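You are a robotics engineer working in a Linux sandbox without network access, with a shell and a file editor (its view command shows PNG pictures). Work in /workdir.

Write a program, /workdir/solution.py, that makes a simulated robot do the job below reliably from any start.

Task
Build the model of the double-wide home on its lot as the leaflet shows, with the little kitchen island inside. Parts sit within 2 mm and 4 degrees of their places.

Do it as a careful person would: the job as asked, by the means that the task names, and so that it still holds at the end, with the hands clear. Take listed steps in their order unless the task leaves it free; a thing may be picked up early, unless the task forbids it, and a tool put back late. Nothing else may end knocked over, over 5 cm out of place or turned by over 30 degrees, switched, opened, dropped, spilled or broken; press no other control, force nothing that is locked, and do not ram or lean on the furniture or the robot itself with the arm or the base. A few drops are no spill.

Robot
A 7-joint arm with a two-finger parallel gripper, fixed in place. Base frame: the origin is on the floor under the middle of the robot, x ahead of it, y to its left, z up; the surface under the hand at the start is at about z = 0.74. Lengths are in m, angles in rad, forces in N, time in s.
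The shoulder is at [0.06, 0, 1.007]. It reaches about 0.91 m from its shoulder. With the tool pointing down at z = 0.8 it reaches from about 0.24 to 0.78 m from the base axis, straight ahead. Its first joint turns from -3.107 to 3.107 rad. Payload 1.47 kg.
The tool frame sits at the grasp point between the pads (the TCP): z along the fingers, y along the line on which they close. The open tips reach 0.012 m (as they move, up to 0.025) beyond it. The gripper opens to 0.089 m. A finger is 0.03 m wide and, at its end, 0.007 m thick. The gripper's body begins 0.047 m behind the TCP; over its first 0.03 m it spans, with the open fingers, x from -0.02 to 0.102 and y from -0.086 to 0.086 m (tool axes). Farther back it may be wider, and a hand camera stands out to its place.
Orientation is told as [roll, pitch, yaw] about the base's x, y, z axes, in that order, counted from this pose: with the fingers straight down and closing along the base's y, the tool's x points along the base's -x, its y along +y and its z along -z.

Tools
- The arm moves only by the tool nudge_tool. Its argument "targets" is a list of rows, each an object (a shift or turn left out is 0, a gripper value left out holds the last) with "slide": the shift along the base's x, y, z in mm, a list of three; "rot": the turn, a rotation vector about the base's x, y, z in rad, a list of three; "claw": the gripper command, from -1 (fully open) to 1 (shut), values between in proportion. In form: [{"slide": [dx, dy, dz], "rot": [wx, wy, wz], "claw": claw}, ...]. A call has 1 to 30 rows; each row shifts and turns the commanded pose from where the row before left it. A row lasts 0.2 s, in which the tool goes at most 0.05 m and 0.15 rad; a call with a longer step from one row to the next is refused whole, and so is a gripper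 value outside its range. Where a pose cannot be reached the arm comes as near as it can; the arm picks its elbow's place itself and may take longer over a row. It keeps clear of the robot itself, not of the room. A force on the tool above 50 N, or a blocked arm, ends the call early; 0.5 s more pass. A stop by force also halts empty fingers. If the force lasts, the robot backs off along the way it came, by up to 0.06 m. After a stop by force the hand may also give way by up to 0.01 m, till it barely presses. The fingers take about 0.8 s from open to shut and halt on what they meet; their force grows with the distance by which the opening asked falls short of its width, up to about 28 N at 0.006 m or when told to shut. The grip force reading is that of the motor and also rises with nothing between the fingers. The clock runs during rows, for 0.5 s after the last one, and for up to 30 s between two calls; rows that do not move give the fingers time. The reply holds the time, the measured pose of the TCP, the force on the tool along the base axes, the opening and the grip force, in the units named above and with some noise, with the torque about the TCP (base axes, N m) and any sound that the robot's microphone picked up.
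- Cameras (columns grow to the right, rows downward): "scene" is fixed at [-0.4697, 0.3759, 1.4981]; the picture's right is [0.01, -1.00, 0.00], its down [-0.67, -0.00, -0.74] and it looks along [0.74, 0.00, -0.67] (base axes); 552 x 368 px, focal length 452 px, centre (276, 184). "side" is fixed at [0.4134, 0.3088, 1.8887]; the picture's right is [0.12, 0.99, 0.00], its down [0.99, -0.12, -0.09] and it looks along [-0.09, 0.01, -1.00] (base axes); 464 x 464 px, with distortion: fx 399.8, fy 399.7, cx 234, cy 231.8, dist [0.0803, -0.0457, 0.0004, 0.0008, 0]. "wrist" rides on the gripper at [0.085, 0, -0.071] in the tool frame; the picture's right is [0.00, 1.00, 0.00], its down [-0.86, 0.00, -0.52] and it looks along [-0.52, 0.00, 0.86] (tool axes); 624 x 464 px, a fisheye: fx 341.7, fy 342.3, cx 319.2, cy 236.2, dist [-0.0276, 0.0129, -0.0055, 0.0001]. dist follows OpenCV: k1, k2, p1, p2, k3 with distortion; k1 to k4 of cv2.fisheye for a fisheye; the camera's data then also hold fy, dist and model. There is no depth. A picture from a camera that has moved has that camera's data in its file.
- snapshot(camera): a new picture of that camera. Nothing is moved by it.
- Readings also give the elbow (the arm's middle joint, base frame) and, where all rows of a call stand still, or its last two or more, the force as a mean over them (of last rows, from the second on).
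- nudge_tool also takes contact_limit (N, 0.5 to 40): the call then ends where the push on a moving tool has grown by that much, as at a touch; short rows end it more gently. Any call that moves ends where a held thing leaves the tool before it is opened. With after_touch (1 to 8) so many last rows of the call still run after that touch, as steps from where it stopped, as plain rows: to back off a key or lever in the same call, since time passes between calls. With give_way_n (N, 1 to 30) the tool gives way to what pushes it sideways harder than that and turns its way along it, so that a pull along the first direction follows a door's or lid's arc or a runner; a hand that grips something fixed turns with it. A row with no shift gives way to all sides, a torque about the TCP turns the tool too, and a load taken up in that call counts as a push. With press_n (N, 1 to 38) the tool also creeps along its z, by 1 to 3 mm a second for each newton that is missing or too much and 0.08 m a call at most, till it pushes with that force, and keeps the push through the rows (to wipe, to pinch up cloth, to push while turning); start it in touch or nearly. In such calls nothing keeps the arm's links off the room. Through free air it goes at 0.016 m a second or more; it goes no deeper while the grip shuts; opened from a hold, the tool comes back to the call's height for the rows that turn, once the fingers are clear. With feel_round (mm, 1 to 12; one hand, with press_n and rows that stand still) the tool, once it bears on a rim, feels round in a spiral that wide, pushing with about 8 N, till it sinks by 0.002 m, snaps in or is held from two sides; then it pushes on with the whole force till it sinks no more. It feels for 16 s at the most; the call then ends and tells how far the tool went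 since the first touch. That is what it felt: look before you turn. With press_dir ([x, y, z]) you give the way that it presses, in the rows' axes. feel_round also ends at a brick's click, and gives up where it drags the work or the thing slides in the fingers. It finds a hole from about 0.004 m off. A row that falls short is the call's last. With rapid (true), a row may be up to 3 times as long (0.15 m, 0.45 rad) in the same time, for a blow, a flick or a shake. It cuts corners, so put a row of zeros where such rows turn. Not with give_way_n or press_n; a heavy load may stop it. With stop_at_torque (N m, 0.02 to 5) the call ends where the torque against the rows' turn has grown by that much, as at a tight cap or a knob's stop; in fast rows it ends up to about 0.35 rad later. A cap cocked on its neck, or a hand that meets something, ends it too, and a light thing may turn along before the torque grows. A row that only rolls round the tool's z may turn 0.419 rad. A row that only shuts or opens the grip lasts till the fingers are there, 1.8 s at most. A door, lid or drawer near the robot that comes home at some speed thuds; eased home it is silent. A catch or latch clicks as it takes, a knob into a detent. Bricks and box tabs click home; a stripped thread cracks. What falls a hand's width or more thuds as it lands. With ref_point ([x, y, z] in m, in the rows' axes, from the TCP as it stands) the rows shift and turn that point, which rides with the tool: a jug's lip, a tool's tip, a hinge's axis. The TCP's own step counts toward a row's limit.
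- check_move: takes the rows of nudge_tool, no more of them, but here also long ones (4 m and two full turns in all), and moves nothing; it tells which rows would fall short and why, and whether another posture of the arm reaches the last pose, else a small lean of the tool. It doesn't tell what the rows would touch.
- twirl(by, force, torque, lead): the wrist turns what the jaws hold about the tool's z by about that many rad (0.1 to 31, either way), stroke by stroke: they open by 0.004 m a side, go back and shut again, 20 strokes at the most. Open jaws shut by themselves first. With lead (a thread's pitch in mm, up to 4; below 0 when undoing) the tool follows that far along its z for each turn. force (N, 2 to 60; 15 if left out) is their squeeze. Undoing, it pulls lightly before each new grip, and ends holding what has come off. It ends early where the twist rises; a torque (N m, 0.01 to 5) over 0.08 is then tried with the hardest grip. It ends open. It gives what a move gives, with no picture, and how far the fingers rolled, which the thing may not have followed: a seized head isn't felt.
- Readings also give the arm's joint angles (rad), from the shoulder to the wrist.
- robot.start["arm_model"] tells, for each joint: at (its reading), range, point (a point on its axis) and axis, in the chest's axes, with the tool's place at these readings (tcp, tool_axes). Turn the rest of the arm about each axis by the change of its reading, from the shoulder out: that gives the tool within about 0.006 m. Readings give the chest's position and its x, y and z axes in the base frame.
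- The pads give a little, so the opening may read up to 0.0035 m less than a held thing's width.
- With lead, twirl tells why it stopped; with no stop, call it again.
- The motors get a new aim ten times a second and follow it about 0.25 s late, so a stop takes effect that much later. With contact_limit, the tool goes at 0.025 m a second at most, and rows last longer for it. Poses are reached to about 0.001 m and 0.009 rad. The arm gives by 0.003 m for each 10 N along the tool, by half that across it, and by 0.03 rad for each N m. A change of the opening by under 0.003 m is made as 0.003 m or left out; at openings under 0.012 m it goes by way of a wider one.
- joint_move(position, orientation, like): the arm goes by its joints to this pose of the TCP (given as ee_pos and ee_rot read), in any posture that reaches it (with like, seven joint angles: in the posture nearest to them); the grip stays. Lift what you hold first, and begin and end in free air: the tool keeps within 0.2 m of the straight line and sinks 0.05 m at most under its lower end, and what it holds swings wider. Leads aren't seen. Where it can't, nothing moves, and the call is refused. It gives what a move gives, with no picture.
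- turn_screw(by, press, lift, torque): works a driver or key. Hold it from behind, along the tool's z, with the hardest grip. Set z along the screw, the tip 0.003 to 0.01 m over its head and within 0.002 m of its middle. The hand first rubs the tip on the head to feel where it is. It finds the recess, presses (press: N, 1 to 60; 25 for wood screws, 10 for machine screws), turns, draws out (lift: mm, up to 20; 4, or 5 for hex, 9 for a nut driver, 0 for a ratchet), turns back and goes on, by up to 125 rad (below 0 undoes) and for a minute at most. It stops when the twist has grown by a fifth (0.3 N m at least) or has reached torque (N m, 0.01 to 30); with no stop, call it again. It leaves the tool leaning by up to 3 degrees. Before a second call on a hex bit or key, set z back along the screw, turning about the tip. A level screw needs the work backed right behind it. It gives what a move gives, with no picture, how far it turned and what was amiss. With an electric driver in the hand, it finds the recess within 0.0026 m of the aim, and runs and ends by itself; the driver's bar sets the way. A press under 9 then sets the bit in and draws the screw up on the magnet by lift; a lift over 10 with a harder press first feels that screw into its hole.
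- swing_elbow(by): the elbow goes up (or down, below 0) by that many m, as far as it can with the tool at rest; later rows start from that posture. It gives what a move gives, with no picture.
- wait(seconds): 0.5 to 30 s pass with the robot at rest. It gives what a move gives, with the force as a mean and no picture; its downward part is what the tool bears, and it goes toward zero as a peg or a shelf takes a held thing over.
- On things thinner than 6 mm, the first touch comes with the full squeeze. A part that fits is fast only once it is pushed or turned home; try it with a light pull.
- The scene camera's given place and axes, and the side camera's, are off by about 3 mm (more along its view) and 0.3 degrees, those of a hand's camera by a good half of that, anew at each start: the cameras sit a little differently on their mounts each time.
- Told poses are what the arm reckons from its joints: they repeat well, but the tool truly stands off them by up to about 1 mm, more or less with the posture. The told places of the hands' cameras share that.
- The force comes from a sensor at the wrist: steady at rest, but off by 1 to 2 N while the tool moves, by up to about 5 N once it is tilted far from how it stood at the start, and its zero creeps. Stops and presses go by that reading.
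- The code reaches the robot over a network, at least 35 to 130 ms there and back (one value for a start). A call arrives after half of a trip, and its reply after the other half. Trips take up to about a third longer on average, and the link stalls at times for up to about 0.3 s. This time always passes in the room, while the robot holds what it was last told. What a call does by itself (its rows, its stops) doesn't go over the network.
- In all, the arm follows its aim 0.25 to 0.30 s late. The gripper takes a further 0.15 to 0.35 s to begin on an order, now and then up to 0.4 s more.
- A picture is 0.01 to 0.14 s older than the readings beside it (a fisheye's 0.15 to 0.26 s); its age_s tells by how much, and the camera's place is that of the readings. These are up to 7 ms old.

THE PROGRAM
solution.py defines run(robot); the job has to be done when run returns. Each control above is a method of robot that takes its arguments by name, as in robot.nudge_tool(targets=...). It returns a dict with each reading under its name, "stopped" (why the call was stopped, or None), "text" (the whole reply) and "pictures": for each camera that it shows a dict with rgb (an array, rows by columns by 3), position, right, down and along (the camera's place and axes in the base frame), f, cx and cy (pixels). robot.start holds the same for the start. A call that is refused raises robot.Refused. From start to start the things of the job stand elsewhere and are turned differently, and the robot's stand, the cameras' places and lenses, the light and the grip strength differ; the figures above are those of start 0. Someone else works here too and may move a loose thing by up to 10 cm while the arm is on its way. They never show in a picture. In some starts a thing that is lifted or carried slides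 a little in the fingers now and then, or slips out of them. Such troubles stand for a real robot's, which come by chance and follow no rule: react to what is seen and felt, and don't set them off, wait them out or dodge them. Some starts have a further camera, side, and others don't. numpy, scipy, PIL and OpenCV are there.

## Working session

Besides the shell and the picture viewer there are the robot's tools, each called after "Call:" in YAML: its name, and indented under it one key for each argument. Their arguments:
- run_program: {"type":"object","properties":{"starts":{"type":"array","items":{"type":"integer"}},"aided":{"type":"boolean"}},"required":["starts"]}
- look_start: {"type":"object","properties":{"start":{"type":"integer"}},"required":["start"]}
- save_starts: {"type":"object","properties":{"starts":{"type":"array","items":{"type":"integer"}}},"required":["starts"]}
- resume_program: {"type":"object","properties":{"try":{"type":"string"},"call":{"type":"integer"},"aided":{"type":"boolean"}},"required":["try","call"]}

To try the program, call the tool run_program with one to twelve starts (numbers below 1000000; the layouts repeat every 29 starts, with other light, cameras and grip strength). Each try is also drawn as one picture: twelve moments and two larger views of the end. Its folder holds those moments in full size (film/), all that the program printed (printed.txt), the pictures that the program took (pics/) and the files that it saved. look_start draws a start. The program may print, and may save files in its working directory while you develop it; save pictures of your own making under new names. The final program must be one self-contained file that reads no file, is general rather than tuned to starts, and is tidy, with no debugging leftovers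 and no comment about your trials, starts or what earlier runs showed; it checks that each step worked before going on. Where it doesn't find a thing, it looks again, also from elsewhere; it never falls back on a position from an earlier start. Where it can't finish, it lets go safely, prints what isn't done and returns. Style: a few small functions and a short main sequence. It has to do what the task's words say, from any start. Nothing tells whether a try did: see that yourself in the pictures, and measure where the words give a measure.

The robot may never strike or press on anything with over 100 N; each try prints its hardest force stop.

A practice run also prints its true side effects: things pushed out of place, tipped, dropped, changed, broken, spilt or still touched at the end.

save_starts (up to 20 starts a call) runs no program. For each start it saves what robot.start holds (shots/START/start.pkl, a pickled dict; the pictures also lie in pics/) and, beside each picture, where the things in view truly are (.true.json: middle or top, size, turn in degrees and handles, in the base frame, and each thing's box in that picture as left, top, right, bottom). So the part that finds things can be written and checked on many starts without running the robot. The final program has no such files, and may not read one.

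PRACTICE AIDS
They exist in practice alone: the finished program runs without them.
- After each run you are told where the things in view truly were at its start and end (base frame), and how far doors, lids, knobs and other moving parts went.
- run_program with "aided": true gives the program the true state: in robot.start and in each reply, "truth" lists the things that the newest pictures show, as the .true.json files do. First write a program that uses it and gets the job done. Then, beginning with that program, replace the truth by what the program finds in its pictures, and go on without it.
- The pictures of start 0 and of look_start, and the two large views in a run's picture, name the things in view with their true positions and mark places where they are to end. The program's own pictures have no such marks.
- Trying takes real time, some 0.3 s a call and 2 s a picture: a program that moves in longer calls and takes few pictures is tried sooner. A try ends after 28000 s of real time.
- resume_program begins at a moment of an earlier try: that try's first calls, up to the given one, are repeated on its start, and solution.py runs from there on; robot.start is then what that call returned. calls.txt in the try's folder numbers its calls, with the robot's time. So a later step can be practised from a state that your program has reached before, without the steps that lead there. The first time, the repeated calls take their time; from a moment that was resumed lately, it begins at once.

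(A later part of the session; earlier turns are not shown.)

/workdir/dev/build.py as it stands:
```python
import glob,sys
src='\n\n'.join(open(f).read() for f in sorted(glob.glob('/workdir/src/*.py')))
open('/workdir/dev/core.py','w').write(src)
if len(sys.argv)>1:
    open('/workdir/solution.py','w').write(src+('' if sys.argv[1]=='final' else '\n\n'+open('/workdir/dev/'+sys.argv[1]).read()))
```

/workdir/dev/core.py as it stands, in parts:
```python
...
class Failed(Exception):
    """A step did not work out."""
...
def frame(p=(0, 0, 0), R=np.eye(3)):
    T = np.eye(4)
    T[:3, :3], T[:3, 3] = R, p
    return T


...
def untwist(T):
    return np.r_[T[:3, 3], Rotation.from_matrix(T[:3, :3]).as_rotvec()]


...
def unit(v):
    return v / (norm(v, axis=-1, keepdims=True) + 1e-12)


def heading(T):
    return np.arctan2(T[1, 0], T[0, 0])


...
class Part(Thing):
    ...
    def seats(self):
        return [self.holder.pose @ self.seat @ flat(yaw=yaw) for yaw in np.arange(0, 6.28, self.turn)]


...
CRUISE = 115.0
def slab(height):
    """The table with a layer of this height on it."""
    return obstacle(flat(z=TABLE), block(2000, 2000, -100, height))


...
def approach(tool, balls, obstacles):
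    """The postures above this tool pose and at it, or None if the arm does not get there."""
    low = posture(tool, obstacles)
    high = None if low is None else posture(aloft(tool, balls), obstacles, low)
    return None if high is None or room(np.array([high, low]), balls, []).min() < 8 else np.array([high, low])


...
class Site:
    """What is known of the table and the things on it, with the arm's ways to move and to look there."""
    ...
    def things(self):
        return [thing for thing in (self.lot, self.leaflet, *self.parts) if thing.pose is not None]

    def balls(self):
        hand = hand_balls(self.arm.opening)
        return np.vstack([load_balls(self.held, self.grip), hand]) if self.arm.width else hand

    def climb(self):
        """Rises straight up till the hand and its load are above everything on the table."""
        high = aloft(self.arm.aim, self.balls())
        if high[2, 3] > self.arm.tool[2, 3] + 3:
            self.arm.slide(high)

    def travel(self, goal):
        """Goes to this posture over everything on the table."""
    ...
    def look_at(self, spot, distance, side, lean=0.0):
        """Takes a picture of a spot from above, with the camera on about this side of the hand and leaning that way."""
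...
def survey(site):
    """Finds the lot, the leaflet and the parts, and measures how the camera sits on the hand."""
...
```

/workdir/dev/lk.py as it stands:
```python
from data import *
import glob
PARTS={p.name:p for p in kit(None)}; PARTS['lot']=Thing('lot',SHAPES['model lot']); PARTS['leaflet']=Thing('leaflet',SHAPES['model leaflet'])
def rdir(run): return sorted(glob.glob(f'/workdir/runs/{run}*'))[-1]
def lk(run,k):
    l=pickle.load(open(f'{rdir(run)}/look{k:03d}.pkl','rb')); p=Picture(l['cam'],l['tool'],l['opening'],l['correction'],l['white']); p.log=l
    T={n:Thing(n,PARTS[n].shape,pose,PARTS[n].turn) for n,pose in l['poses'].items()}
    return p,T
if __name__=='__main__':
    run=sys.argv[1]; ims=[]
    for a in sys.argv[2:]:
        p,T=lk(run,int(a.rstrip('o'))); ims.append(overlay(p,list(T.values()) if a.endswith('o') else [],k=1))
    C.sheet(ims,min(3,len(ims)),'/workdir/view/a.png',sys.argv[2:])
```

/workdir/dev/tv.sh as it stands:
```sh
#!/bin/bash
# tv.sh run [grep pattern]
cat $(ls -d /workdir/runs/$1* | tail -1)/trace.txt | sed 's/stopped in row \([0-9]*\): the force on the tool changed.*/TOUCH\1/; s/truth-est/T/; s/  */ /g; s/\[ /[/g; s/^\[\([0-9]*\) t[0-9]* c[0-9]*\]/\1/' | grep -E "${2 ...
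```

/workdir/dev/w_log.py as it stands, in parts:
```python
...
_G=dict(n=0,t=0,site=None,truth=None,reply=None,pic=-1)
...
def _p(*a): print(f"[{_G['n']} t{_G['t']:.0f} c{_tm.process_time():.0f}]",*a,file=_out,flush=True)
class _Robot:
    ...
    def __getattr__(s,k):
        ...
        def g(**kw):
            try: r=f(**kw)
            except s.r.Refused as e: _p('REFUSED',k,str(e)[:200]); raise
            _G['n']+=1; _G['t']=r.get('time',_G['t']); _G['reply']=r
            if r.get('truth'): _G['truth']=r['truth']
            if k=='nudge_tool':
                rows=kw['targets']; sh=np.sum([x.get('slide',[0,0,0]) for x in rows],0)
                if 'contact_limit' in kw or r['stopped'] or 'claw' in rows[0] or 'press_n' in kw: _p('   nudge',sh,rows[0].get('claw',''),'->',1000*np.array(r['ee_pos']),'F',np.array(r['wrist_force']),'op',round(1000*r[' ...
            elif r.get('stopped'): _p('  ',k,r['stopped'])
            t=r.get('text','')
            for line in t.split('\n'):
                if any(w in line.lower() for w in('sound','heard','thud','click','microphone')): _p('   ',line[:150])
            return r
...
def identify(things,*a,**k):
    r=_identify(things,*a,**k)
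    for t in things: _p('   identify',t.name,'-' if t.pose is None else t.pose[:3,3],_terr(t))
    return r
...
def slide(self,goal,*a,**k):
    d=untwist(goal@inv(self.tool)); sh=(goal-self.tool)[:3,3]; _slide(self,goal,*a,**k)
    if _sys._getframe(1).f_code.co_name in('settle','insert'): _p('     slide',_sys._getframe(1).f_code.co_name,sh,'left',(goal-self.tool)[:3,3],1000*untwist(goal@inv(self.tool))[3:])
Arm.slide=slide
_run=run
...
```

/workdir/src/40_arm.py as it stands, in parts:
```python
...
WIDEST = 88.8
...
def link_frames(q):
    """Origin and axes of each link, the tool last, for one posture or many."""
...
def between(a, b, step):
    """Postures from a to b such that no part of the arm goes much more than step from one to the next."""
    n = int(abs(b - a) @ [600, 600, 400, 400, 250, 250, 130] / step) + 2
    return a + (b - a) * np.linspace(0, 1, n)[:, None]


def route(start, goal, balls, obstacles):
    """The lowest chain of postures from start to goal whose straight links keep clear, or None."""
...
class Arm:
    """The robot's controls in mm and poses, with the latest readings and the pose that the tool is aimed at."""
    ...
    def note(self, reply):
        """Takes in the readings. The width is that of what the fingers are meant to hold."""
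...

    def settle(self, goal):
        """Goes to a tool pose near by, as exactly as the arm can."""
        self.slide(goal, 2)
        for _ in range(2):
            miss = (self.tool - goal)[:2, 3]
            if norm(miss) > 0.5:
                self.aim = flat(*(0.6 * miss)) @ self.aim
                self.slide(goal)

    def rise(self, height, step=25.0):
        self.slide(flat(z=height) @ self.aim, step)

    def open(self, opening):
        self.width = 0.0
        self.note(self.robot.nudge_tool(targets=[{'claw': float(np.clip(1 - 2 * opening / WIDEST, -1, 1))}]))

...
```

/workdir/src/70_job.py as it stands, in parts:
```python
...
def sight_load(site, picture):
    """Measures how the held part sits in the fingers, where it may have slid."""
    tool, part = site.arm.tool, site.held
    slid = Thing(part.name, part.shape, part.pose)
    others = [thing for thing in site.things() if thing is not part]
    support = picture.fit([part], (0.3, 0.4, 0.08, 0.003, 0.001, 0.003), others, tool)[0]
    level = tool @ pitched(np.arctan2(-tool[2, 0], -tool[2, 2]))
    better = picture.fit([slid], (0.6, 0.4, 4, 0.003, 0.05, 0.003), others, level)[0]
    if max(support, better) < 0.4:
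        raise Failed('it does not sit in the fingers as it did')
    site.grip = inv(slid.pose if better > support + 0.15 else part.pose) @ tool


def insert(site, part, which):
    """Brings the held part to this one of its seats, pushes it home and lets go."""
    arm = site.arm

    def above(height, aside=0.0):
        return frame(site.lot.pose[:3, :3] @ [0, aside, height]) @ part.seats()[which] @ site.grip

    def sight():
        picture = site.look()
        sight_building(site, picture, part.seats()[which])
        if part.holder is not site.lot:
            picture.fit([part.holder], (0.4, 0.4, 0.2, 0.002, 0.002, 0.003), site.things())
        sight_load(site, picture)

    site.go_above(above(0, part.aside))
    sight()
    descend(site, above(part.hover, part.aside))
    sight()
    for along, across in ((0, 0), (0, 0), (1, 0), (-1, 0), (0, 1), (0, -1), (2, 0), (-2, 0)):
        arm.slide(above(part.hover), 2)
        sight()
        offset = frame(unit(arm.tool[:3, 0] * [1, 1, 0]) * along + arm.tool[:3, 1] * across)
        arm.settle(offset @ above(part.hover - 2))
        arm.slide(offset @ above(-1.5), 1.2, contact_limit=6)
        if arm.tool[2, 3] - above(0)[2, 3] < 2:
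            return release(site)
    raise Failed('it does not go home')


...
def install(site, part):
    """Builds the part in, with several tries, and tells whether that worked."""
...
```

View /workdir/view/a.png

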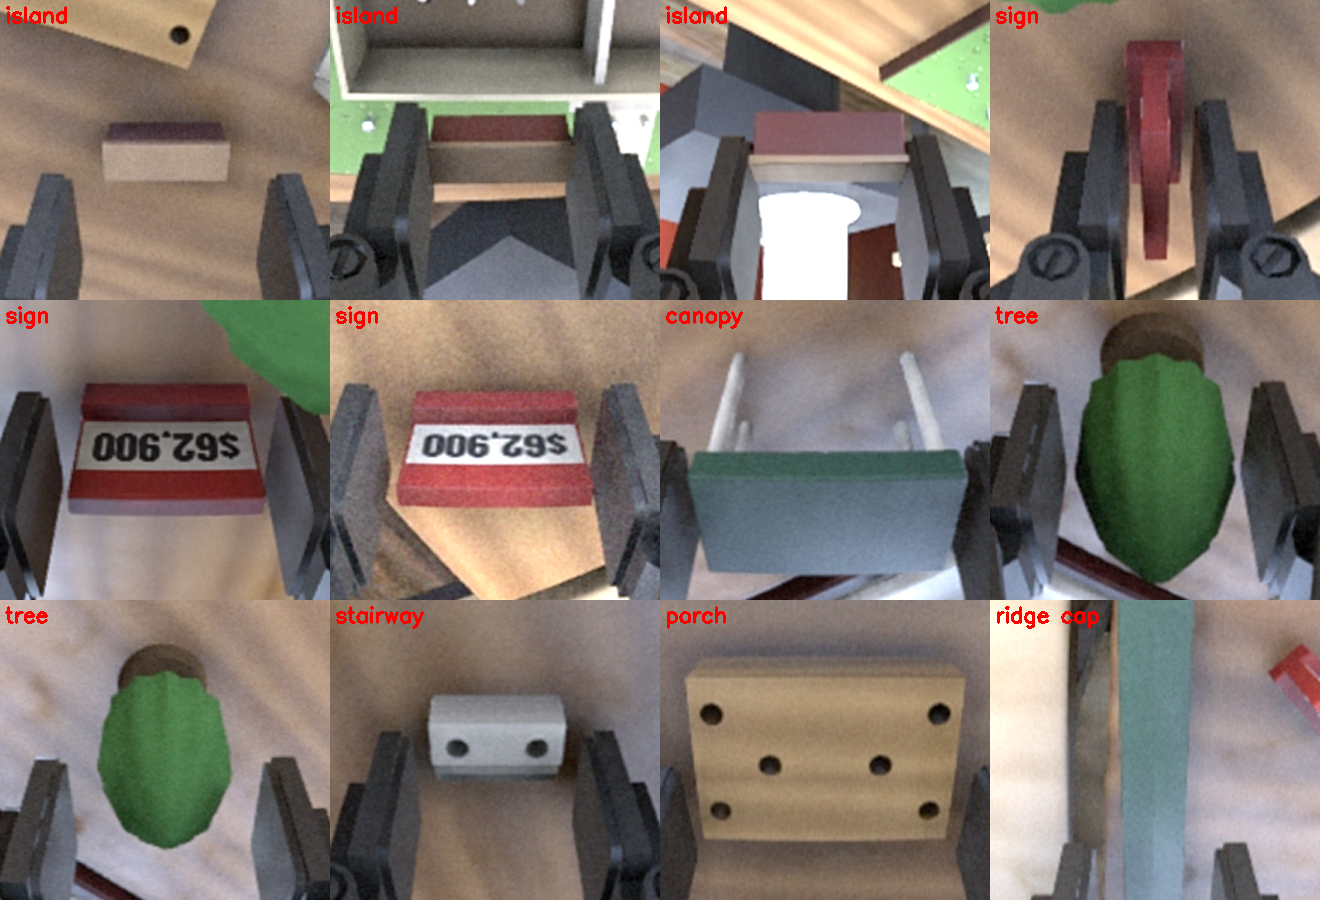

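```bash
cd /workdir; python3 - <<'E'
def sub(f,a,b):
    s=open(f).read(); assert s.count(a)==1,(f,a,s.count(a)); open(f,'w').write(s.replace(a,b))
sub('src/70_job.py',"""    for along, across in ((0, 0), (0, 0), (1, 0), (-1, 0), (0, 1), (0, -1), (2, 0), (-2, 0)):
        arm.slide(above(part.hover), 2)
        sight()
        offset = frame(unit(arm.tool[:3, 0] * [1, 1, 0]) * along + arm.tool[:3, 1] * across)
        arm.settle(offset @ above(part.hover - 2))
        arm.slide(offset @ above(-1.5), 1.2, contact_limit=6)
        if arm.tool[2, 3] - above(0)[2, 3] < 2:
""","""    for _ in range(3):
        arm.slide(above(part.hover), 2)
        sight()
        arm.slide(above(part.hover - 2), 2)
        arm.slide(above(-2), 1.2, contact_limit=3.5)
        arm.feel()
        if arm.tool[2, 3] - above(0)[2, 3] < 2.5:
""")
sub('src/70_job.py',"(0.6, 0.4, 4, 0.003, 0.05, 0.003)","(2, 0.4, 4, 0.003, 0.05, 0.003)")
s=open('src/40_arm.py').read(); a=s.index('    def settle'); b=s.index('    def rise')
open('src/40_arm.py','w').write(s[:a]+'''    def feel(self):
        """Bears down lightly and feels round till what is held sinks into its place or is held by it."""
        self.note(self.robot.nudge_tool(targets=[{}] * 3, press_n=5, feel_round=4, press_dir=[0, 0, -1]))
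        self.aim = self.tool

'''+s[b:])
sub('dev/w_log.py',"r['stopped'] or '')\n","(r['stopped'] or '').replace('; the commanded pose is now the measured one',''),*[l[32:] for l in r['text'].split('\\n') if l.startswith('the tool went')])\n")
sub('dev/w_log.py',"    if _sys._getframe(1).f_code.co_name in('settle','insert'): _p('     slide',_sys._getframe(1).f_code.co_name,sh,'left',(goal-self.tool)[:3,3],1000*untwist(goal@inv(self.tool))[3:])\n","    if _sys._getframe(1).f_code.co_name=='insert' and 'contact_limit' in k: _G['home']=goal[2,3]+2\n_feel=Arm.feel\ndef feel(self): a=self.tool[2,3]-_G['home']; _feel(self); _p(f'   FEEL from {a:.1f} to {self.tool[2,3]-_G[\"home\"]:.1f}')\nArm.feel=feel\n")
E
cat > dev/w_chaos0.py <<'E'
_R=np.random.default_rng(int(1e4*abs(np.sum(__import__('os').getpid()))))
def _drop(site,tool):
    arm=site.arm; site.climb(); stops=approach(tool,site.balls(),site.fixtures)
    path=route(arm.q,stops[0],site.balls(),[slab(CRUISE-20)]+site.fixtures)
    qs=np.vstack([between(a,b,6) for a,b in zip(path,path[1:])]); P=link_frames(qs)[6][0]; s=np.r_[0,np.cumsum(norm(np.diff(P,axis=0),axis=1))]
    k=int(np.searchsorted(s,_R.uniform(0,max(s[-1]-70,1)))); k=min(k,len(qs)-2); d=unit(P[min(k+8,len(P)-1)]-P[k])
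    if k>2: site.travel(qs[k])
    v=_R.uniform(8,30); w=arm.width; arm.width=0.0; arm.aim=None
    arm.note(arm.robot.nudge_tool(targets=[{'slide':(v*d).tolist(),'claw':float(1-2*(w+8)/WIDEST)}]*3))
    _p('CHAOS',site.held.name,f'at {s[k]:.0f} of {s[-1]:.0f} v {5*v:.0f}'); raise Failed('it slipped out of the fingers')
_insert=insert
def insert(site,part,which):
    if not hasattr(part,'dropped'): part.dropped=True; _drop(site,part.seats()[which]@site.grip)
    _insert(site,part,which)
def search(site,parts,near=None):
    if near is None: return
    back=heading(site.table)+np.pi/2; missing=[p for p in parts if p.pose is None and not hasattr(p,'gone')]
    views=[p for p in (site.look_at(near,280,back),site.look_at(near,260,back+1.3,0.4),site.look_at(near,260,back-1.3,0.4)) if p]
    _pk.dump(dict(looks=list(range(_G['pic']-len(views)+1,_G['pic']+1)),names=[p.name for p in missing],near=near),open(f"case{_G['pic']:03d}.pkl",'wb'))
    if missing: identify(missing,views,site.things(),site.on_table)
    for p in missing:
        if p.pose is None: p.gone=True
def _run(robot):
    site=Site(robot); site.arm.rise(max(1100-site.arm.tool[2,3],0)); survey(site)
    skip=_R.integers(0,9)
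    for k,part in enumerate(site.parts):
        if k<skip: part.dropped=True
        if part.holder not in site.built: continue
        try: install(site,part)
        except Failed: pass
    site.climb()
E
cat dev/w_log.py dev/w_chaos0.py > dev/w_tmp.py; python3 dev/build.py w_tmp.py
```

```text
(no output)
```

Call:
run_program:
  starts: [5,6,7,8,10,12]
  aided: true

```text
start 5: the program ran to its end; ended at 276 s after 134 calls; force stops 0; side effects: model chassis1 is still touched; picture: runs/018_start5/film.png
truly, at the start (base frame, m): model lot middle [0.347, 0.287, 0.755], turned -48.0 degrees; model chassis middle [0.223, 0.437, 0.746], turned 44.0 degrees; model chassis middle [0.149, 0.47, 0.746], turned 44.0 degrees; cream model section middle [0.103, 0.538, 0.76], turned 41.0 degrees; grey model section middle [0.016, 0.606, 0.76], turned -125.0 degrees; model island middle [0.307, 0.636, 0.746], turned 69.0 degrees; cooler roof middle [0.489, 0.121, 0.755], turned 44.0 degrees; chimney roof middle [0.546, 0.064, 0.758], turned 45.0 degrees; ridge cap middle [0.632, 0.025, 0.752], turned 44.0 degrees; model porch middle [0.22, 0.638, 0.748], turned -39.0 degrees; model stairway middle [0.137, 0.735, 0.746], turned -4.0 degrees; porch canopy middle [0.608, 0.226, 0.768], turned 76.0 degrees; model tree middle [0.702, 0.187, 0.778], turned -48.0 degrees; yard sign middle [0.736, 0.12, 0.758], turned -103.0 degrees; red double breaker middle [0.636, -0.191, 0.777], turned -45.0 degrees; green breaker middle [0.548, -0.261, 0.777], turned -45.0 degrees
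truly, at the end (base frame, m): model lot middle [0.345, 0.28, 0.755], turned -50.0 degrees; model chassis middle [0.342, 0.364, 0.758], turned 91.0 degrees; model chassis middle [0.156, 0.437, 0.866], turned -45.0 degrees; cream model section middle [0.103, 0.538, 0.76], turned 41.0 degrees; grey model section middle [0.016, 0.606, 0.76], turned -125.0 degrees; model island middle [0.307, 0.636, 0.746], turned 69.0 degrees; cooler roof middle [0.489, 0.121, 0.755], turned 44.0 degrees; chimney roof middle [0.546, 0.064, 0.758], turned 45.0 degrees; ridge cap middle [0.632, 0.025, 0.752], turned 44.0 degrees; model porch middle [0.22, 0.638, 0.748], turned -39.0 degrees; model stairway middle [0.137, 0.735, 0.746], turned -4.0 degrees; porch canopy middle [0.608, 0.226, 0.768], turned 76.0 degrees; model tree middle [0.702, 0.187, 0.778], turned -48.0 degrees; yard sign middle [0.736, 0.12, 0.758], turned -103.0 degrees; model leaflet middle [0.457, 0.446, 0.89], turned -45.0 degrees; wide window middle [0.535, 0.535, 1.085], slid to -0.0 (shut 0.0, open 0.3)
truly, parts that move: wide window slides from 0 (shut) to 300 (open) mm: -0 at the start, -0 to -0 on the way, -0 at the end
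back chassis: it slipped out of the fingers
front chassis: it slipped out of the fingers
front chassis: it does not go home

start 6: the program ran to its end; ended at 668 s after 386 calls; force stops 0; side effects: none; picture: runs/018_start6/film.png
truly, at the start (base frame, m): model lot middle [0.382, 0.045, 0.755], turned -88.0 degrees; model chassis middle [0.394, 0.257, 0.746], turned -6.0 degrees; model chassis middle [0.425, 0.33, 0.746], turned 1.0 degrees; cream model section middle [0.372, 0.417, 0.76], turned 0.0 degrees; grey model section middle [0.375, 0.537, 0.76], turned -26.0 degrees; model island middle [0.531, 0.509, 0.746], turned -93.0 degrees; cooler roof middle [0.4, -0.165, 0.755], turned 0.0 degrees; chimney roof middle [0.395, -0.25, 0.758], turned 5.0 degrees; ridge cap middle [0.379, -0.331, 0.752], turned 177.0 degrees; model porch middle [0.532, 0.43, 0.748], turned -64.0 degrees; model stairway middle [0.573, 0.532, 0.746], turned -89.0 degrees; porch canopy middle [0.591, -0.213, 0.768], turned -174.0 degrees; model tree middle [0.589, -0.302, 0.778], turned 165.0 degrees; yard sign middle [0.527, -0.341, 0.758], turned -36.0 degrees
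truly, at the end (base frame, m): model lot middle [0.37, 0.034, 0.755], turned -90.0 degrees; model chassis middle [0.438, 0.033, 0.758], turned 90.0 degrees; model chassis middle [0.382, 0.034, 0.758], turned -90.0 degrees; cream model section middle [0.422, 0.073, 0.799], turned -69.0 degrees; grey model section middle [0.4, 0.189, 0.772], turned 24.0 degrees; model island middle [0.531, 0.509, 0.746], turned -93.0 degrees; cooler roof middle [0.4, -0.165, 0.755], turned 0.0 degrees; chimney roof middle [0.395, -0.25, 0.758], turned 5.0 degrees; ridge cap middle [0.459, -0.173, 0.771], turned 78.0 degrees; model porch middle [0.427, 0.111, 0.813], turned 102.0 degrees; model stairway middle [0.4, 0.35, 0.755], turned 161.0 degrees; porch canopy middle [0.591, -0.213, 0.768], turned -174.0 degrees; model tree middle [0.339, -0.07, 0.77], turned -103.0 degrees; yard sign middle [0.382, -0.117, 0.753], turned 3.0 degrees; model leaflet middle [0.567, 0.041, 0.89], turned -90.0 degrees; wide window middle [0.706, 0.1, 1.085], slid to -0.0 (shut 0.0, open 0.3)
truly, parts that move: wide window slides from 0 (shut) to 300 (open) mm: -0 at the start, -0 to -0 on the way, -0 at the end
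back chassis: it does not sit in its place
front chassis: it does not sit in its place
grey section: it slipped out of the fingers
cream section: it slipped out of the fingers
ridge cap: it slipped out of the fingers
porch: it slipped out of the fingers
stairway: the fingers did not close on it
stairway: the fingers did not close on it
stairway: it slipped out of the fingers
sign: it slipped out of the fingers
tree: it slipped out of the fingers

start 7: the program ran to its end; ended at 1128 s after 602 calls; force stops 0; side effects: none; picture: runs/018_start7/film.png
truly, at the start (base frame, m): model lot middle [0.334, 0.038, 0.755], turned -93.0 degrees; model chassis middle [0.327, 0.235, 0.746], turned 0.0 degrees; model chassis middle [0.336, 0.319, 0.746], turned -7.0 degrees; cream model section middle [0.371, 0.424, 0.76], turned 0.0 degrees; grey model section middle [0.343, 0.501, 0.76], turned -1.0 degrees; model island middle [0.509, 0.531, 0.746], turned -86.0 degrees; cooler roof middle [0.338, -0.166, 0.755], turned 2.0 degrees; chimney roof middle [0.35, -0.256, 0.758], turned 0.0 degrees; ridge cap middle [0.301, -0.4, 0.752], turned -93.0 degrees; model porch middle [0.529, 0.41, 0.748], turned -171.0 degrees; model stairway middle [0.375, 0.563, 0.746], turned 25.0 degrees; porch canopy middle [0.539, -0.224, 0.768], turned 98.0 degrees; model tree middle [0.468, -0.376, 0.778], turned -72.0 degrees; yard sign middle [0.367, -0.362, 0.758], turned -61.0 degrees; model leaflet middle [0.532, 0.103, 0.89], turned -88.0 degrees; wide window middle [0.656, 0.1, 1.085], slid to -0.0 (shut 0.0, open 0.3)
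truly, at the end (base frame, m): model lot middle [0.33, 0.017, 0.755], turned -96.0 degrees; model chassis middle [0.397, 0.01, 0.758], turned 84.0 degrees; model chassis middle [0.342, 0.015, 0.758], turned -96.0 degrees; cream model section middle [0.342, 0.016, 0.784], turned -96.0 degrees; grey model section middle [0.397, 0.01, 0.784], turned 84.0 degrees; model island middle [0.346, 0.056, 0.775], turned -96.0 degrees; cooler roof middle [0.259, -0.082, 0.767], turned -37.0 degrees; chimney roof middle [0.399, 0.009, 0.816], turned 84.0 degrees; ridge cap middle [0.354, 0.014, 0.812], turned -94.0 degrees; model porch middle [0.35, 0.147, 0.76], turned 165.0 degrees; model stairway middle [0.259, -0.006, 0.758], turned -96.0 degrees; porch canopy middle [0.539, -0.224, 0.768], turned 98.0 degrees; model tree middle [0.377, -0.233, 0.758], turned 23.0 degrees; yard sign middle [0.456, -0.083, 0.746], turned -163.0 degrees; red double breaker middle [0.215, -0.485, 0.777], turned -90.0 degrees; model leaflet middle [0.54, 0.104, 0.89], turned -90.0 degrees
truly, parts that move: wide window slides from 0 (shut) to 300 (open) mm: -0 at the start, -0 to -0 on the way, -0 at the end
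back chassis: the fingers did not close on it
cream section: it does not go home
chimney roof: it slipped out of the fingers
cooler roof: it slipped out of the fingers
ridge cap: it slipped out of the fingers
ridge cap: it does not sit in its place
porch: it slipped out of the fingers
stairway: it slipped out of the fingers
sign: it slipped out of the fingers
tree: it slipped out of the fingers

start 8: the program ran to its end; ended at 1117 s after 650 calls; force stops 0; side effects: none; picture: runs/018_start8/film.png
truly, at the start (base frame, m): model lot middle [0.354, 0.259, 0.755], turned -44.0 degrees; model chassis middle [0.179, 0.408, 0.746], turned 47.0 degrees; model chassis middle [0.139, 0.479, 0.746], turned 50.0 degrees; cream model section middle [0.107, 0.558, 0.76], turned 44.0 degrees; grey model section middle [0.018, 0.592, 0.76], turned 51.0 degrees; model island middle [0.276, 0.664, 0.746], turned -178.0 degrees; cooler roof middle [0.508, 0.135, 0.755], turned 44.0 degrees; chimney roof middle [0.571, 0.063, 0.758], turned 39.0 degrees; ridge cap middle [0.614, -0.01, 0.752], turned 41.0 degrees; model porch middle [0.186, 0.698, 0.748], turned 147.0 degrees; model stairway middle [0.12, 0.725, 0.746], turned -108.0 degrees; porch canopy middle [0.645, 0.248, 0.768], turned 99.0 degrees; model tree middle [0.806, 0.147, 0.778], turned 92.0 degrees; yard sign middle [0.712, 0.142, 0.758], turned -157.0 degrees; model leaflet middle [0.443, 0.445, 0.89], turned -43.0 degrees; wide window middle [0.535, 0.535, 1.085], slid to -0.0 (shut 0.0, open 0.3)
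truly, at the end (base frame, m): model lot middle [0.35, 0.249, 0.755], turned -45.0 degrees; model chassis middle [0.399, 0.296, 0.758], turned -45.0 degrees; model chassis middle [0.359, 0.258, 0.758], turned -45.0 degrees; cream model section middle [0.1, 0.474, 0.76], turned -44.0 degrees; grey model section middle [0.399, 0.296, 0.784], turned 135.0 degrees; model island middle [0.276, 0.664, 0.746], turned -178.0 degrees; cooler roof middle [0.508, 0.136, 0.755], turned 44.0 degrees; chimney roof middle [0.572, 0.063, 0.758], turned 39.0 degrees; ridge cap middle [0.689, -0.013, 0.748], turned 54.0 degrees; model porch middle [0.16, 0.552, 0.748], turned 162.0 degrees; model stairway middle [-0.002, 0.573, 0.745], turned 9.0 degrees; porch canopy middle [0.645, 0.248, 0.768], turned 99.0 degrees; model tree middle [0.501, 0.274, 0.758], turned 50.0 degrees; yard sign middle [0.776, 0.122, 0.758], turned -5.0 degrees; model leaflet middle [0.443, 0.445, 0.89], turned -43.0 degrees; wide window middle [0.535, 0.535, 1.085], slid to -0.0 (shut 0.0, open 0.3)
truly, parts that move: wide window slides from 0 (shut) to 300 (open) mm: -0 at the start, -0 to -0 on the way, -0 at the end
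grey section: it does not sit in its place
cream section: the lot is not where it was
cream section: the lot is not where it was
cream section: the lot is not where it was
cream section: the lot is not where it was
cream section: the lot is not where it was
cream section: the lot is not where it was
cream section: the lot is not where it was
ridge cap: it slipped out of the fingers
porch: it slipped out of the fingers
stairway: the fingers did not close on it
stairway: the fingers did not close on it
stairway: it slipped out of the fingers
sign: it slipped out of the fingers
tree: it slipped out of the fingers

start 10: the program ran to its end; ended at 251 s after 110 calls; force stops 0; side effects: model chassis1 is still touched; picture: runs/018_start10/film.png
truly, at the start (base frame, m): model lot middle [0.403, -0.009, 0.755], turned -86.0 degrees; model chassis middle [0.415, 0.2, 0.746], turned 1.0 degrees; model chassis middle [0.382, 0.271, 0.746], turned 1.0 degrees; cream model section middle [0.387, 0.354, 0.76], turned -1.0 degrees; grey model section middle [0.393, 0.449, 0.76], turned -5.0 degrees; model island middle [0.562, 0.371, 0.746], turned 166.0 degrees; cooler roof middle [0.378, -0.214, 0.755], turned 0.0 degrees; chimney roof middle [0.405, -0.333, 0.758], turned 5.0 degrees; ridge cap middle [0.455, -0.408, 0.752], turned 5.0 degrees; model porch middle [0.558, 0.47, 0.748], turned -149.0 degrees; model stairway middle [0.616, 0.372, 0.746], turned 109.0 degrees; porch canopy middle [0.611, -0.199, 0.768], turned 7.0 degrees; model tree middle [0.618, -0.254, 0.778], turned 12.0 degrees; yard sign middle [0.602, -0.345, 0.758], turned 105.0 degrees; model leaflet middle [0.589, 0.042, 0.89], turned -90.0 degrees; wide window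 middle [0.706, 0.05, 1.085], slid to -0.0 (shut 0.0, open 0.3)
truly, at the end (base frame, m): model lot middle [0.392, -0.014, 0.755], turned -86.0 degrees; model chassis middle [0.459, -0.009, 0.758], turned -86.0 degrees; model chassis middle [0.45, 0.235, 0.865], turned -90.0 degrees; cream model section middle [0.387, 0.354, 0.76], turned -1.0 degrees; grey model section middle [0.393, 0.449, 0.76], turned -5.0 degrees; model island middle [0.562, 0.371, 0.746], turned 166.0 degrees; cooler roof middle [0.378, -0.214, 0.755], turned 0.0 degrees; chimney roof middle [0.405, -0.333, 0.758], turned 5.0 degrees; ridge cap middle [0.455, -0.408, 0.752], turned 5.0 degrees; model porch middle [0.558, 0.47, 0.748], turned -149.0 degrees; model stairway middle [0.616, 0.372, 0.746], turned 109.0 degrees; porch canopy middle [0.611, -0.199, 0.768], turned 7.0 degrees; model tree middle [0.618, -0.254, 0.778], turned 12.0 degrees; yard sign middle [0.602, -0.345, 0.758], turned 105.0 degrees; model leaflet middle [0.589, 0.042, 0.89], turned -90.0 degrees; wide window middle [0.706, 0.05, 1.085], slid to -0.0 (shut 0.0, open 0.3)
truly, parts that move: wide window slides from 0 (shut) to 300 (open) mm: -0 at the start, -0 to -0 on the way, -0 at the end
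front chassis: it does not go home

start 12: the program ran to its end; ended at 424 s after 234 calls; force stops 0; side effects: none; picture: runs/018_start12/film.png
truly, at the start (base frame, m): model lot middle [0.303, 0.308, 0.755], turned 142.0 degrees; model chassis middle [0.147, 0.45, 0.746], turned 47.0 degrees; model chassis middle [0.095, 0.501, 0.746], turned 45.0 degrees; cream model section middle [0.061, 0.574, 0.76], turned 41.0 degrees; grey model section middle [-0.048, 0.694, 0.76], turned 151.0 degrees; model island middle [0.06, 0.73, 0.746], turned 103.0 degrees; cooler roof middle [0.474, 0.177, 0.755], turned 41.0 degrees; chimney roof middle [0.55, 0.116, 0.758], turned 50.0 degrees; ridge cap middle [0.591, 0.018, 0.752], turned -117.0 degrees; model porch middle [0.228, 0.668, 0.748], turned -15.0 degrees; model stairway middle [0.176, 0.733, 0.746], turned -161.0 degrees; porch canopy middle [0.585, 0.272, 0.768], turned -48.0 degrees; model tree middle [0.68, 0.218, 0.778], turned -70.0 degrees; yard sign middle [0.729, 0.17, 0.758], turned 111.0 degrees; model leaflet middle [0.422, 0.481, 0.89], turned -45.0 degrees; red double breaker middle [0.601, -0.156, 0.777], turned -45.0 degrees
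truly, at the end (base frame, m): model lot middle [0.303, 0.304, 0.755], turned 143.0 degrees; model chassis middle [0.262, 0.25, 0.758], turned -37.0 degrees; model chassis middle [0.095, 0.501, 0.746], turned 45.0 degrees; cream model section middle [0.236, 0.435, 0.776], turned 82.0 degrees; grey model section middle [0.173, 0.519, 0.769], turned 60.0 degrees; model island middle [0.06, 0.73, 0.746], turned 103.0 degrees; cooler roof middle [0.474, 0.177, 0.755], turned 41.0 degrees; chimney roof middle [0.55, 0.117, 0.758], turned 50.0 degrees; ridge cap middle [0.591, 0.018, 0.752], turned -117.0 degrees; model porch middle [0.175, 0.728, 0.754], turned -25.0 degrees; model stairway middle [0.182, 0.762, 0.746], turned 159.0 degrees; porch canopy middle [0.585, 0.272, 0.768], turned -48.0 degrees; model tree middle [0.664, 0.145, 0.758], turned -135.0 degrees; yard sign middle [0.742, 0.136, 0.746], turned 70.0 degrees; red double breaker middle [0.601, -0.156, 0.777], turned -45.0 degrees; model leaflet middle [0.422, 0.481, 0.89], turned -45.0 degrees
truly, parts that move: wide window slides from 0 (shut) to 300 (open) mm: -0 at the start, -0 to -0 on the way, -0 at the end
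grey section: it slipped out of the fingers
cream section: it slipped out of the fingers
porch: it slipped out of the fingers
stairway: something has been moved
sign: it slipped out of the fingers
tree: it slipped out of the fingers
```

```bash
cd /workdir; for s in 6 7 8 10; do echo == $s; dev/tv.sh 018_start$s "PLAN|FEEL|nudge \[0 0 0\] ->|FAILED" | sed 's/-> .* op [0-9.]* stopped in row 3://; s/nudge \[0 0 0\]//' | cut -c1-150 | head -24; done; dev/tv.sh 018_start12 "identify|CALIB|PLAN" | head -24 | cut -c1-120
```

```text
== 6
27 PLAN back chassis 2.5 w12 at [0. 0. 31.02] pitch 0 head -90
54  -> [446.2 39.6 782.2] F [0.5 -2.8 6.2] op 12.3 uch: [-0.0037, -0.0079, -0.0005]
54 FEEL from 0.1 to -0.8
58 FAILED it does not sit in its place
75 PLAN front chassis 1.7 w12 at [0. 0. 31.02] pitch 0 head 90
103  -> [383.5 34. 782.4] F [5. -5.3 5.4] op 12.0 uch: [-0.0067, -0.006, -0.0005]
103 FEEL from -0.1 to -0.7
107 FAILED it does not sit in its place
121 PLAN grey section 2.2 w4 at [0. 2.89 43.4 ] pitch -10 head 90
138 FAILED it slipped out of the fingers
152 PLAN cream section 0.7 w4 at [0. 0. 37.65] pitch 0 head 90
168 FAILED it slipped out of the fingers
180 PLAN ridge cap 0.8 w18 at [22. 0. 31.1] pitch 0 head 180
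196 FAILED it slipped out of the fingers
209 PLAN porch 1.2 w57.8 at [0. 0. 26.37] pitch 0 head -90
227 FAILED it slipped out of the fingers
240 PLAN stairway 3.5 w23.8 at [4.69 -0. 30.61] pitch -10 head -0
252 FAILED the fingers did not close on it
266 PLAN stairway 3.4 w23.8 at [4.69 -0. 30.61] pitch 10 head 180
278 FAILED the fingers did not close on it
293 PLAN stairway 4.9 w30.0 at [-0. -1.95 29.43] pitch 10 head 90
308 FAILED it slipped out of the fingers
321 PLAN sign 1.1 w5.6 at [0. 0. 40.75] pitch 0 head 180
338 FAILED it slipped out of the fingers
== 7
27 PLAN back chassis 2.0 w12 at [0. 0. 29.02] pitch 0 head -90
42 FAILED the fingers did not close on it
56 PLAN back chassis 2.0 w12 at [0. 0. 29.02] pitch 0 head -90
83  -> [401.9 29.2 780.8] F [1.6 1.2 3.2] op 12.0 uch: [-0.0002, -0.0041, -0.0005]
83 FEEL from -0.1 to -0.4
87 PLAN front chassis 1.7 w12 at [0. 0. 29.02] pitch 0 head -90
114  -> [345.6 27.9 780.3] F [1.2 2.5 2.2] op 12.0 uch: [-0.0004, -0.0048, -0.0007]
114 FEEL from 0.0 to -0.8
118 PLAN grey section 1.3 w4 at [0. 4. 37.65] pitch 0 head 90
147  -> [393.6 13.9 802.7] F [5.6 2.9 1.3] op 4.0 uch: [-0.0037, -0.009, 0.0]
147 FEEL from -0.2 to -0.1
151 PLAN cream section 0.7 w4 at [0. 0. 37.65] pitch 0 head 90
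179  -> [340.9 31.6 807. ] F [0. 0.2 2.4] op 4.0 uch: [-0.002, 0.0019, -0.0001]
179 FEEL from 6.5 to 6.5
185  -> [341.1 29.3 806.8] F [1. 0.8 2.1] op 4.0 uch: [-0.0017, 0.001, -0.0001]
185 FEEL from 6.4 to 6.3
191  -> [340.1 28.5 806.7] F [-0.4 0.5 4.8] op 4.0 uch: [-0.003, -0.0001, -0.0001]
191 FEEL from 6.5 to 6.4
191 FAILED it does not go home
214 PLAN cream section 1.5 w4 at [0. 0. 37.65] pitch 0 head -90
241  -> [340.5 27.6 806.7] F [-0.5 -1.5 4.9] op 4.0 uch: [-0.0036, 0.0003, -0.0001]
241 FEEL from 6.4 to 6.3
247   it sank and bears again, or is held from two sides uch: [-0.001, -0.0053, -0.006]
247 FEEL from 5.3 to -0.6
== 8
27 PLAN back chassis 2.9 w12 at [0. 0. 31.02] pitch 0 head -90
56   it sank and bears again, or is held from two sides uch: [-0.0026, -0.0016, -0.0001]
56 FEEL from -0.1 to -0.2
60 PLAN front chassis 1.7 w12 at [0. 0. 31.02] pitch 0 head 90
89   it sank and bears again, or is held from two sides uch: [-0.0037, -0.0048, -0.0005]
89 FEEL from 0.1 to -0.3
93 PLAN grey section 1.8 w4 at [0. 4. 37.65] pitch 0 head -90
123  -> [395.8 292.2 801.4] F [-0.3 3.2 3.8] op 4.0 uch: [0.0019, -0.0062, 0.0]
123 FEEL from 5.0 to -0.1
127 FAILED it does not sit in its place
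141 PLAN cream section 0.9 w4 at [0. 0. 37.65] pitch 0 head 90
163 FAILED the lot is not where it was
185 PLAN cream section 0.9 w4 at [0. 0. 37.65] pitch 0 head 90
204 FAILED the lot is not where it was
226 PLAN cream section 0.8 w4 at [0. 0. 37.65] pitch 0 head 90
249 FAILED the lot is not where it was
271 PLAN cream section 0.9 w4 at [0. 0. 37.65] pitch 0 head 90
291 FAILED the lot is not where it was
313 PLAN cream section 0.8 w4 at [0. 0. 37.65] pitch 0 head 90
333 FAILED the lot is not where it was
355 PLAN cream section 0.9 w4 at [0. 0. 37.65] pitch 0 head 90
375 FAILED the lot is not where it was
397 PLAN cream section 0.8 w4 at [0. 0. 37.65] pitch 0 head 90
416 FAILED the lot is not where it was
== 10
32 PLAN back chassis 2.6 w12 at [0. 0. 29.02] pitch 0 head -90
60  -> [461.3 -10. 780.5] F [6.1 -2.1 4.8] op 12.0 uch: [-0.0092, -0.0051, -0.0005]
60 FEEL from 16.0 to -0.8
64 PLAN front chassis 2.6 w12 at [0. 0. 31.02] pitch 0 head 90
92  -> [414.3 -10.7 800.1] F [0.4 0.5 3.7] op 12.0 uch: [0.0, 0.0011, -0.0004]
92 FEEL from 17.7 to 17.3
98  -> [415. -9.9 800.1] F [-1.1 0.7 4.7] op 12.0 uch: [0.0004, 0.0015, -0.0002]
98 FEEL from 17.5 to 17.4
104  -> [415.5 -10.7 799.9] F [-0.5 0.9 6.2] op 12.0 uch: [0.0005, 0.0014, -0.0003]
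104 FEEL from 17.7 to 17.4
104 FAILED it does not go home
109 FAILED the hand met something on its way
5 identify lot [305.08 307.76 737.66] T [-2.06 0.19 2.34] yaw 0.6 tilt 0
5 identify leaflet [423.77 480.43 739.73] T [13.53 15.8 0.3 ] yaw 0.0 tilt 0
27 CALIB [0.9 1.45 -2.97] [-1.22 -0.5 0.49]
27 identify back chassis [146.95 449.66 740.35] T [0.05 0.34 -0.35] yaw 0.5 tilt 0
27 identify front chassis - 
27 identify grey section [-47.03 693.4 739.6 ] T [-0.95 0.59 0.4 ] yaw -0.1 tilt 0
27 identify cream section [61.77 573.6 739.86] T [-0.79 0.39 0.14] yaw -0.2 tilt 0
27 identify island [61.25 730.04 739.83] T [-1.24 -0.04 -0.33] yaw 0.1 tilt 0
27 identify chimney roof [548.94 116.22 740.91] T [-0.28 0.92 -0.91] yaw 0.5 tilt 0
27 identify cooler roof [473.78 177.25 740.79] T [-0.95 1.08 -1.29] yaw -0.3 tilt 0
27 identify ridge cap - 
27 identify porch [228.08 667.62 740.63] T [-0.07 0.38 -0.63] yaw 0.4 tilt 0
27 identify stairway [176.14 732.05 740.03] T [-0.14 0.95 -0.03] yaw 1.5 tilt 0
27 identify canopy [584.78 270.76 739.93] T [0.15 1.23 0.07] yaw 0.6 tilt 0
27 identify sign [728.84 168.03 739.96] T [0.16 1.97 0.04] yaw 0.6 tilt 0
27 identify tree [679.98 216.53 740.53] T [-0. 1.47 -0.53] yaw -3.6 tilt 0
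27 PLAN back chassis 1.7 w12 at [0. 0. 29.02] pitch 0 head 90
57 PLAN grey section 1.7 w4 at [0. 4. 37.65] pitch 0 head 90
89 identify front chassis - 
89 identify grey section - 
89 identify ridge cap - 
89 PLAN cream section 1.2 w4 at [0. 0. 37.65] pitch 0 head -90
117 identify cream section - 
117 PLAN porch 3.0 w40.0 at [4.51 -0. 34.59] pitch -10 head -0
```

```bash
cd /workdir; dev/tv.sh 018_start10 | awk '$1>=60 && $1<=98' | grep -E "fit lot|FEEL|fit front|nudge" | cut -c1-135 | sed -n '1,3p;12,26p'; echo;  dev/tv.sh 018_start7 | awk '$1>=147 && $1<=247' | grep -E "fit lot|FEEL|INHAND" | cut -c1-135 | head -30;  dev/tv.sh 018_start12 | awk '$1>=5 && $1<=27' | grep -E "look|fit" | cut -c1-135; cd dev; python3 lk.py 018_start12 3 4 5 6 
```

```text
60 nudge [0 0 0] -> [461.3 -10. 780.5] F [6.1 -2.1 4.8] op 12.0 uch: [-0.0092, -0.0051, -0.0005]
60 FEEL from 16.0 to -0.8
61 nudge [0 0 0] 0.5045045045045045 -> [461.3 -10.1 780.4] F [0. 0.3 0.3] op 22.4 
83 fit lot+1 0.53/1298 [-0.28 -0.24 -0.62] [1.3 -2.84 0.6 ] T [-7.87 -1.73 0.64] yaw -0.1 tilt 0
83 fit front chassis+0 0.81/605 [-0.7 -0.68 0.05] [3.69 -0.63 -1.5 ] T [0.23 -0.85 0.63] yaw -0.1 tilt 0
83 fit front chassis+0 0.85/603 [-0.66 -0.61 0.14] [4.44 -13.01 -0.82] T [0.5 -0.78 0.7 ] yaw -0.0 tilt 0
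84 nudge [0.51 -0.25 -82.7 ] -> [413.3 -11.7 804.7] F [-0.3 0.1 0.1] op 12.0 
86 fit lot+1 0.52/1226 [0.16 0.35 0.05] [-1.08 -1.74 -1.13] T [-8.25 -1.57 -0.07] yaw -0.0 tilt 0
86 fit front chassis+0 0.83/604 [-0.14 -0.02 -0.08] [-0.61 -0.21 0.14] T [0.52 -0.93 0.26] yaw -0.1 tilt 0
86 fit front chassis+0 0.86/603 [-0.04 0.02 -0.16] [-0.03 -6.4 0.5 ] T [0.57 -0.9 0.17] yaw -0.0 tilt 0
89 fit lot+1 0.51/1261 [-0.03 -0.04 -0.13] [-1.79 -1.47 0.84] T [-8.2 -1.56 0.11] yaw -0.1 tilt 0
89 fit front chassis+0 0.84/603 [-0.08 0.02 0.01] [-0.5 -0.18 -0.37] T [-0.2 -0.49 0.56] yaw -0.1 tilt 0
89 fit front chassis+0 0.86/602 [-0.02 0.07 0. ] [0.08 -8.1 0.2 ] T [-0.06 -0.45 0.54] yaw -0.1 tilt 0
91 nudge [-0.04 -0.04 -23. ] -> [414.5 -12. 800.5] F [0.1 0.4 0.7] op 12.0 TOUCH5
92 nudge [0 0 0] -> [414.3 -10.7 800.1] F [0.4 0.5 3.7] op 12.0 uch: [0.0, 0.0011, -0.0004]
92 FEEL from 17.7 to 17.3
95 fit lot+1 0.53/1261 [-0.19 0.16 -0.26] [-1.6 -1.7 0.1] T [-8.33 -1.74 0.24] yaw -0.1 tilt 0
95 fit front chassis+0 0.84/606 [0.31 0.04 -0. ] [1.99 -0.28 -1.13] T [0.54 -1.17 0.66] yaw -0.6 tilt 0

147 FEEL from -0.2 to -0.1
151 fit lot+2 0.49/1248 [-0.61 2.28 -0.14] [-4.44 -1.72 -1.53] T [-1.04 -7.28 0.45] yaw -0.2 tilt 0
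170 look 37 sight INHAND [0.28 0.36 0.51] tilt 0
170 fit lot+3 0.53/1844 [-0.12 0.02 -0.61] [-0.44 -0.34 3.41] T [-1.14 -7.37 0.6 ] yaw -0.4 tilt 0
173 look 38 sight INHAND [0.16 0.69 0.1 ] tilt 0
173 fit lot+3 0.55/1030 [-1.24 -0.21 -0.21] [2.69 -2.13 1.52] T [-1.06 -8.59 0.24] yaw -0.5 tilt 0
176 look 39 sight INHAND [-0.69 0.18 0.6 ] tilt 0
176 fit lot+3 0.55/996 [-0.1 -0.06 -0.34] [2.88 -2.27 0.71] T [-1.07 -8.63 0.38] yaw -0.6 tilt 0
179 FEEL from 6.5 to 6.5
182 look 40 sight INHAND [-0.36 0.48 -0.1 ] tilt 0
182 fit lot+3 0.54/992 [0.74 0.55 -0.27] [-1. -2.04 -4.59] T [-1.58 -7.84 0.25] yaw -0.3 tilt 0
185 FEEL from 6.4 to 6.3
188 look 41 sight INHAND [-0.04 0.49 0.2 ] tilt 0
188 fit lot+3 0.54/991 [-0.03 0.13 -0.43] [-1.76 -1.89 -0.11] T [-1.68 -7.82 0.41] yaw -0.3 tilt 0
191 FEEL from 6.5 to 6.4
196 look 42 set_down INHAND [-0.17 0.54 -0.4 ] tilt 0
232 look 49 sight INHAND [0.01 0.28 0.22] tilt 0
232 fit lot+3 0.48/1265 [0.33 -0.28 -0.15] [2.12 4.67 -0.44] T [-1.36 -7.54 0.18] yaw -0.3 tilt 0
235 look 50 sight INHAND [-0.17 -0.41 -0.08] tilt 0
235 fit lot+3 0.40/672 [0.04 0.18 -0.11] [-0.42 0.23 0.07] T [-1.58 -7.55 0.1 ] yaw -0.3 tilt 0
238 look 51 sight INHAND [0.37 -0.06 -0.18] tilt 0
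238 fit lot+3 0.46/759 [0.92 -0.14 -0.26] [4. 0.83 0.55] T [-1.38 -6.65 0.31] yaw -0.3 tilt 0
241 FEEL from 6.4 to 6.3
244 look 52 sight INHAND [0.3 -0.23 -0.38] tilt 0
244 fit lot+3 0.46/674 [3.33 1.53 0.78] [0.39 -7.21 -5.1 ] T [-0.63 -4.19 -0.78] yaw -0.0 tilt 0
247 FEEL from 5.3 to -0.6
5 look 0 look_at 
9 look 1 look_at 
14 look 2 look_at 
17 look 3 look_at 
20 look 4 look_at 
24 look 5 look_at 
27 look 6 look_at 
27 fit lot+0 0.71/846 [1.07 -0.07 -2.26] [-1.43 -4.38 0.71] T [-1.31 -0.46 4.61] yaw 0.5 tilt 0
27 fit lot+0 0.81/849 [1.3 2.58 -1.53] [-2.86 -1.41 2.05] T [0.56 1.45 3.87] yaw 0.4 tilt 0
27 fit lot+0 0.75/858 [-0.48 1.26 -1.35] [2.6 -4.07 3.41] T [-1.73 1.49 3.69] yaw 0.4 tilt 0
27 fit lot+0 0.76/324 [0.98 -0.36 0.4 ] [0.83 4.17 0.39] T [-1.48 -0.75 1.95] yaw 0.5 tilt 0
27 fit lot+0 0.77/500 [2. -0.17 0.92] [-4.15 -0.67 3.73] T [-0.57 -1.13 1.43] yaw 0.4 tilt 0
27 fit lot+0 0.73/632 [1.28 0.22 -1.23] [1.8 -2.57 1.95] T [-0.98 -0.43 3.58] yaw 0.5 tilt 0
27 fit lot+0 0.84/331 [2.04 0.33 -1.41] [2.34 -5.69 1.95] T [-0.35 -0.79 3.75] yaw 0.5 tilt 0
```

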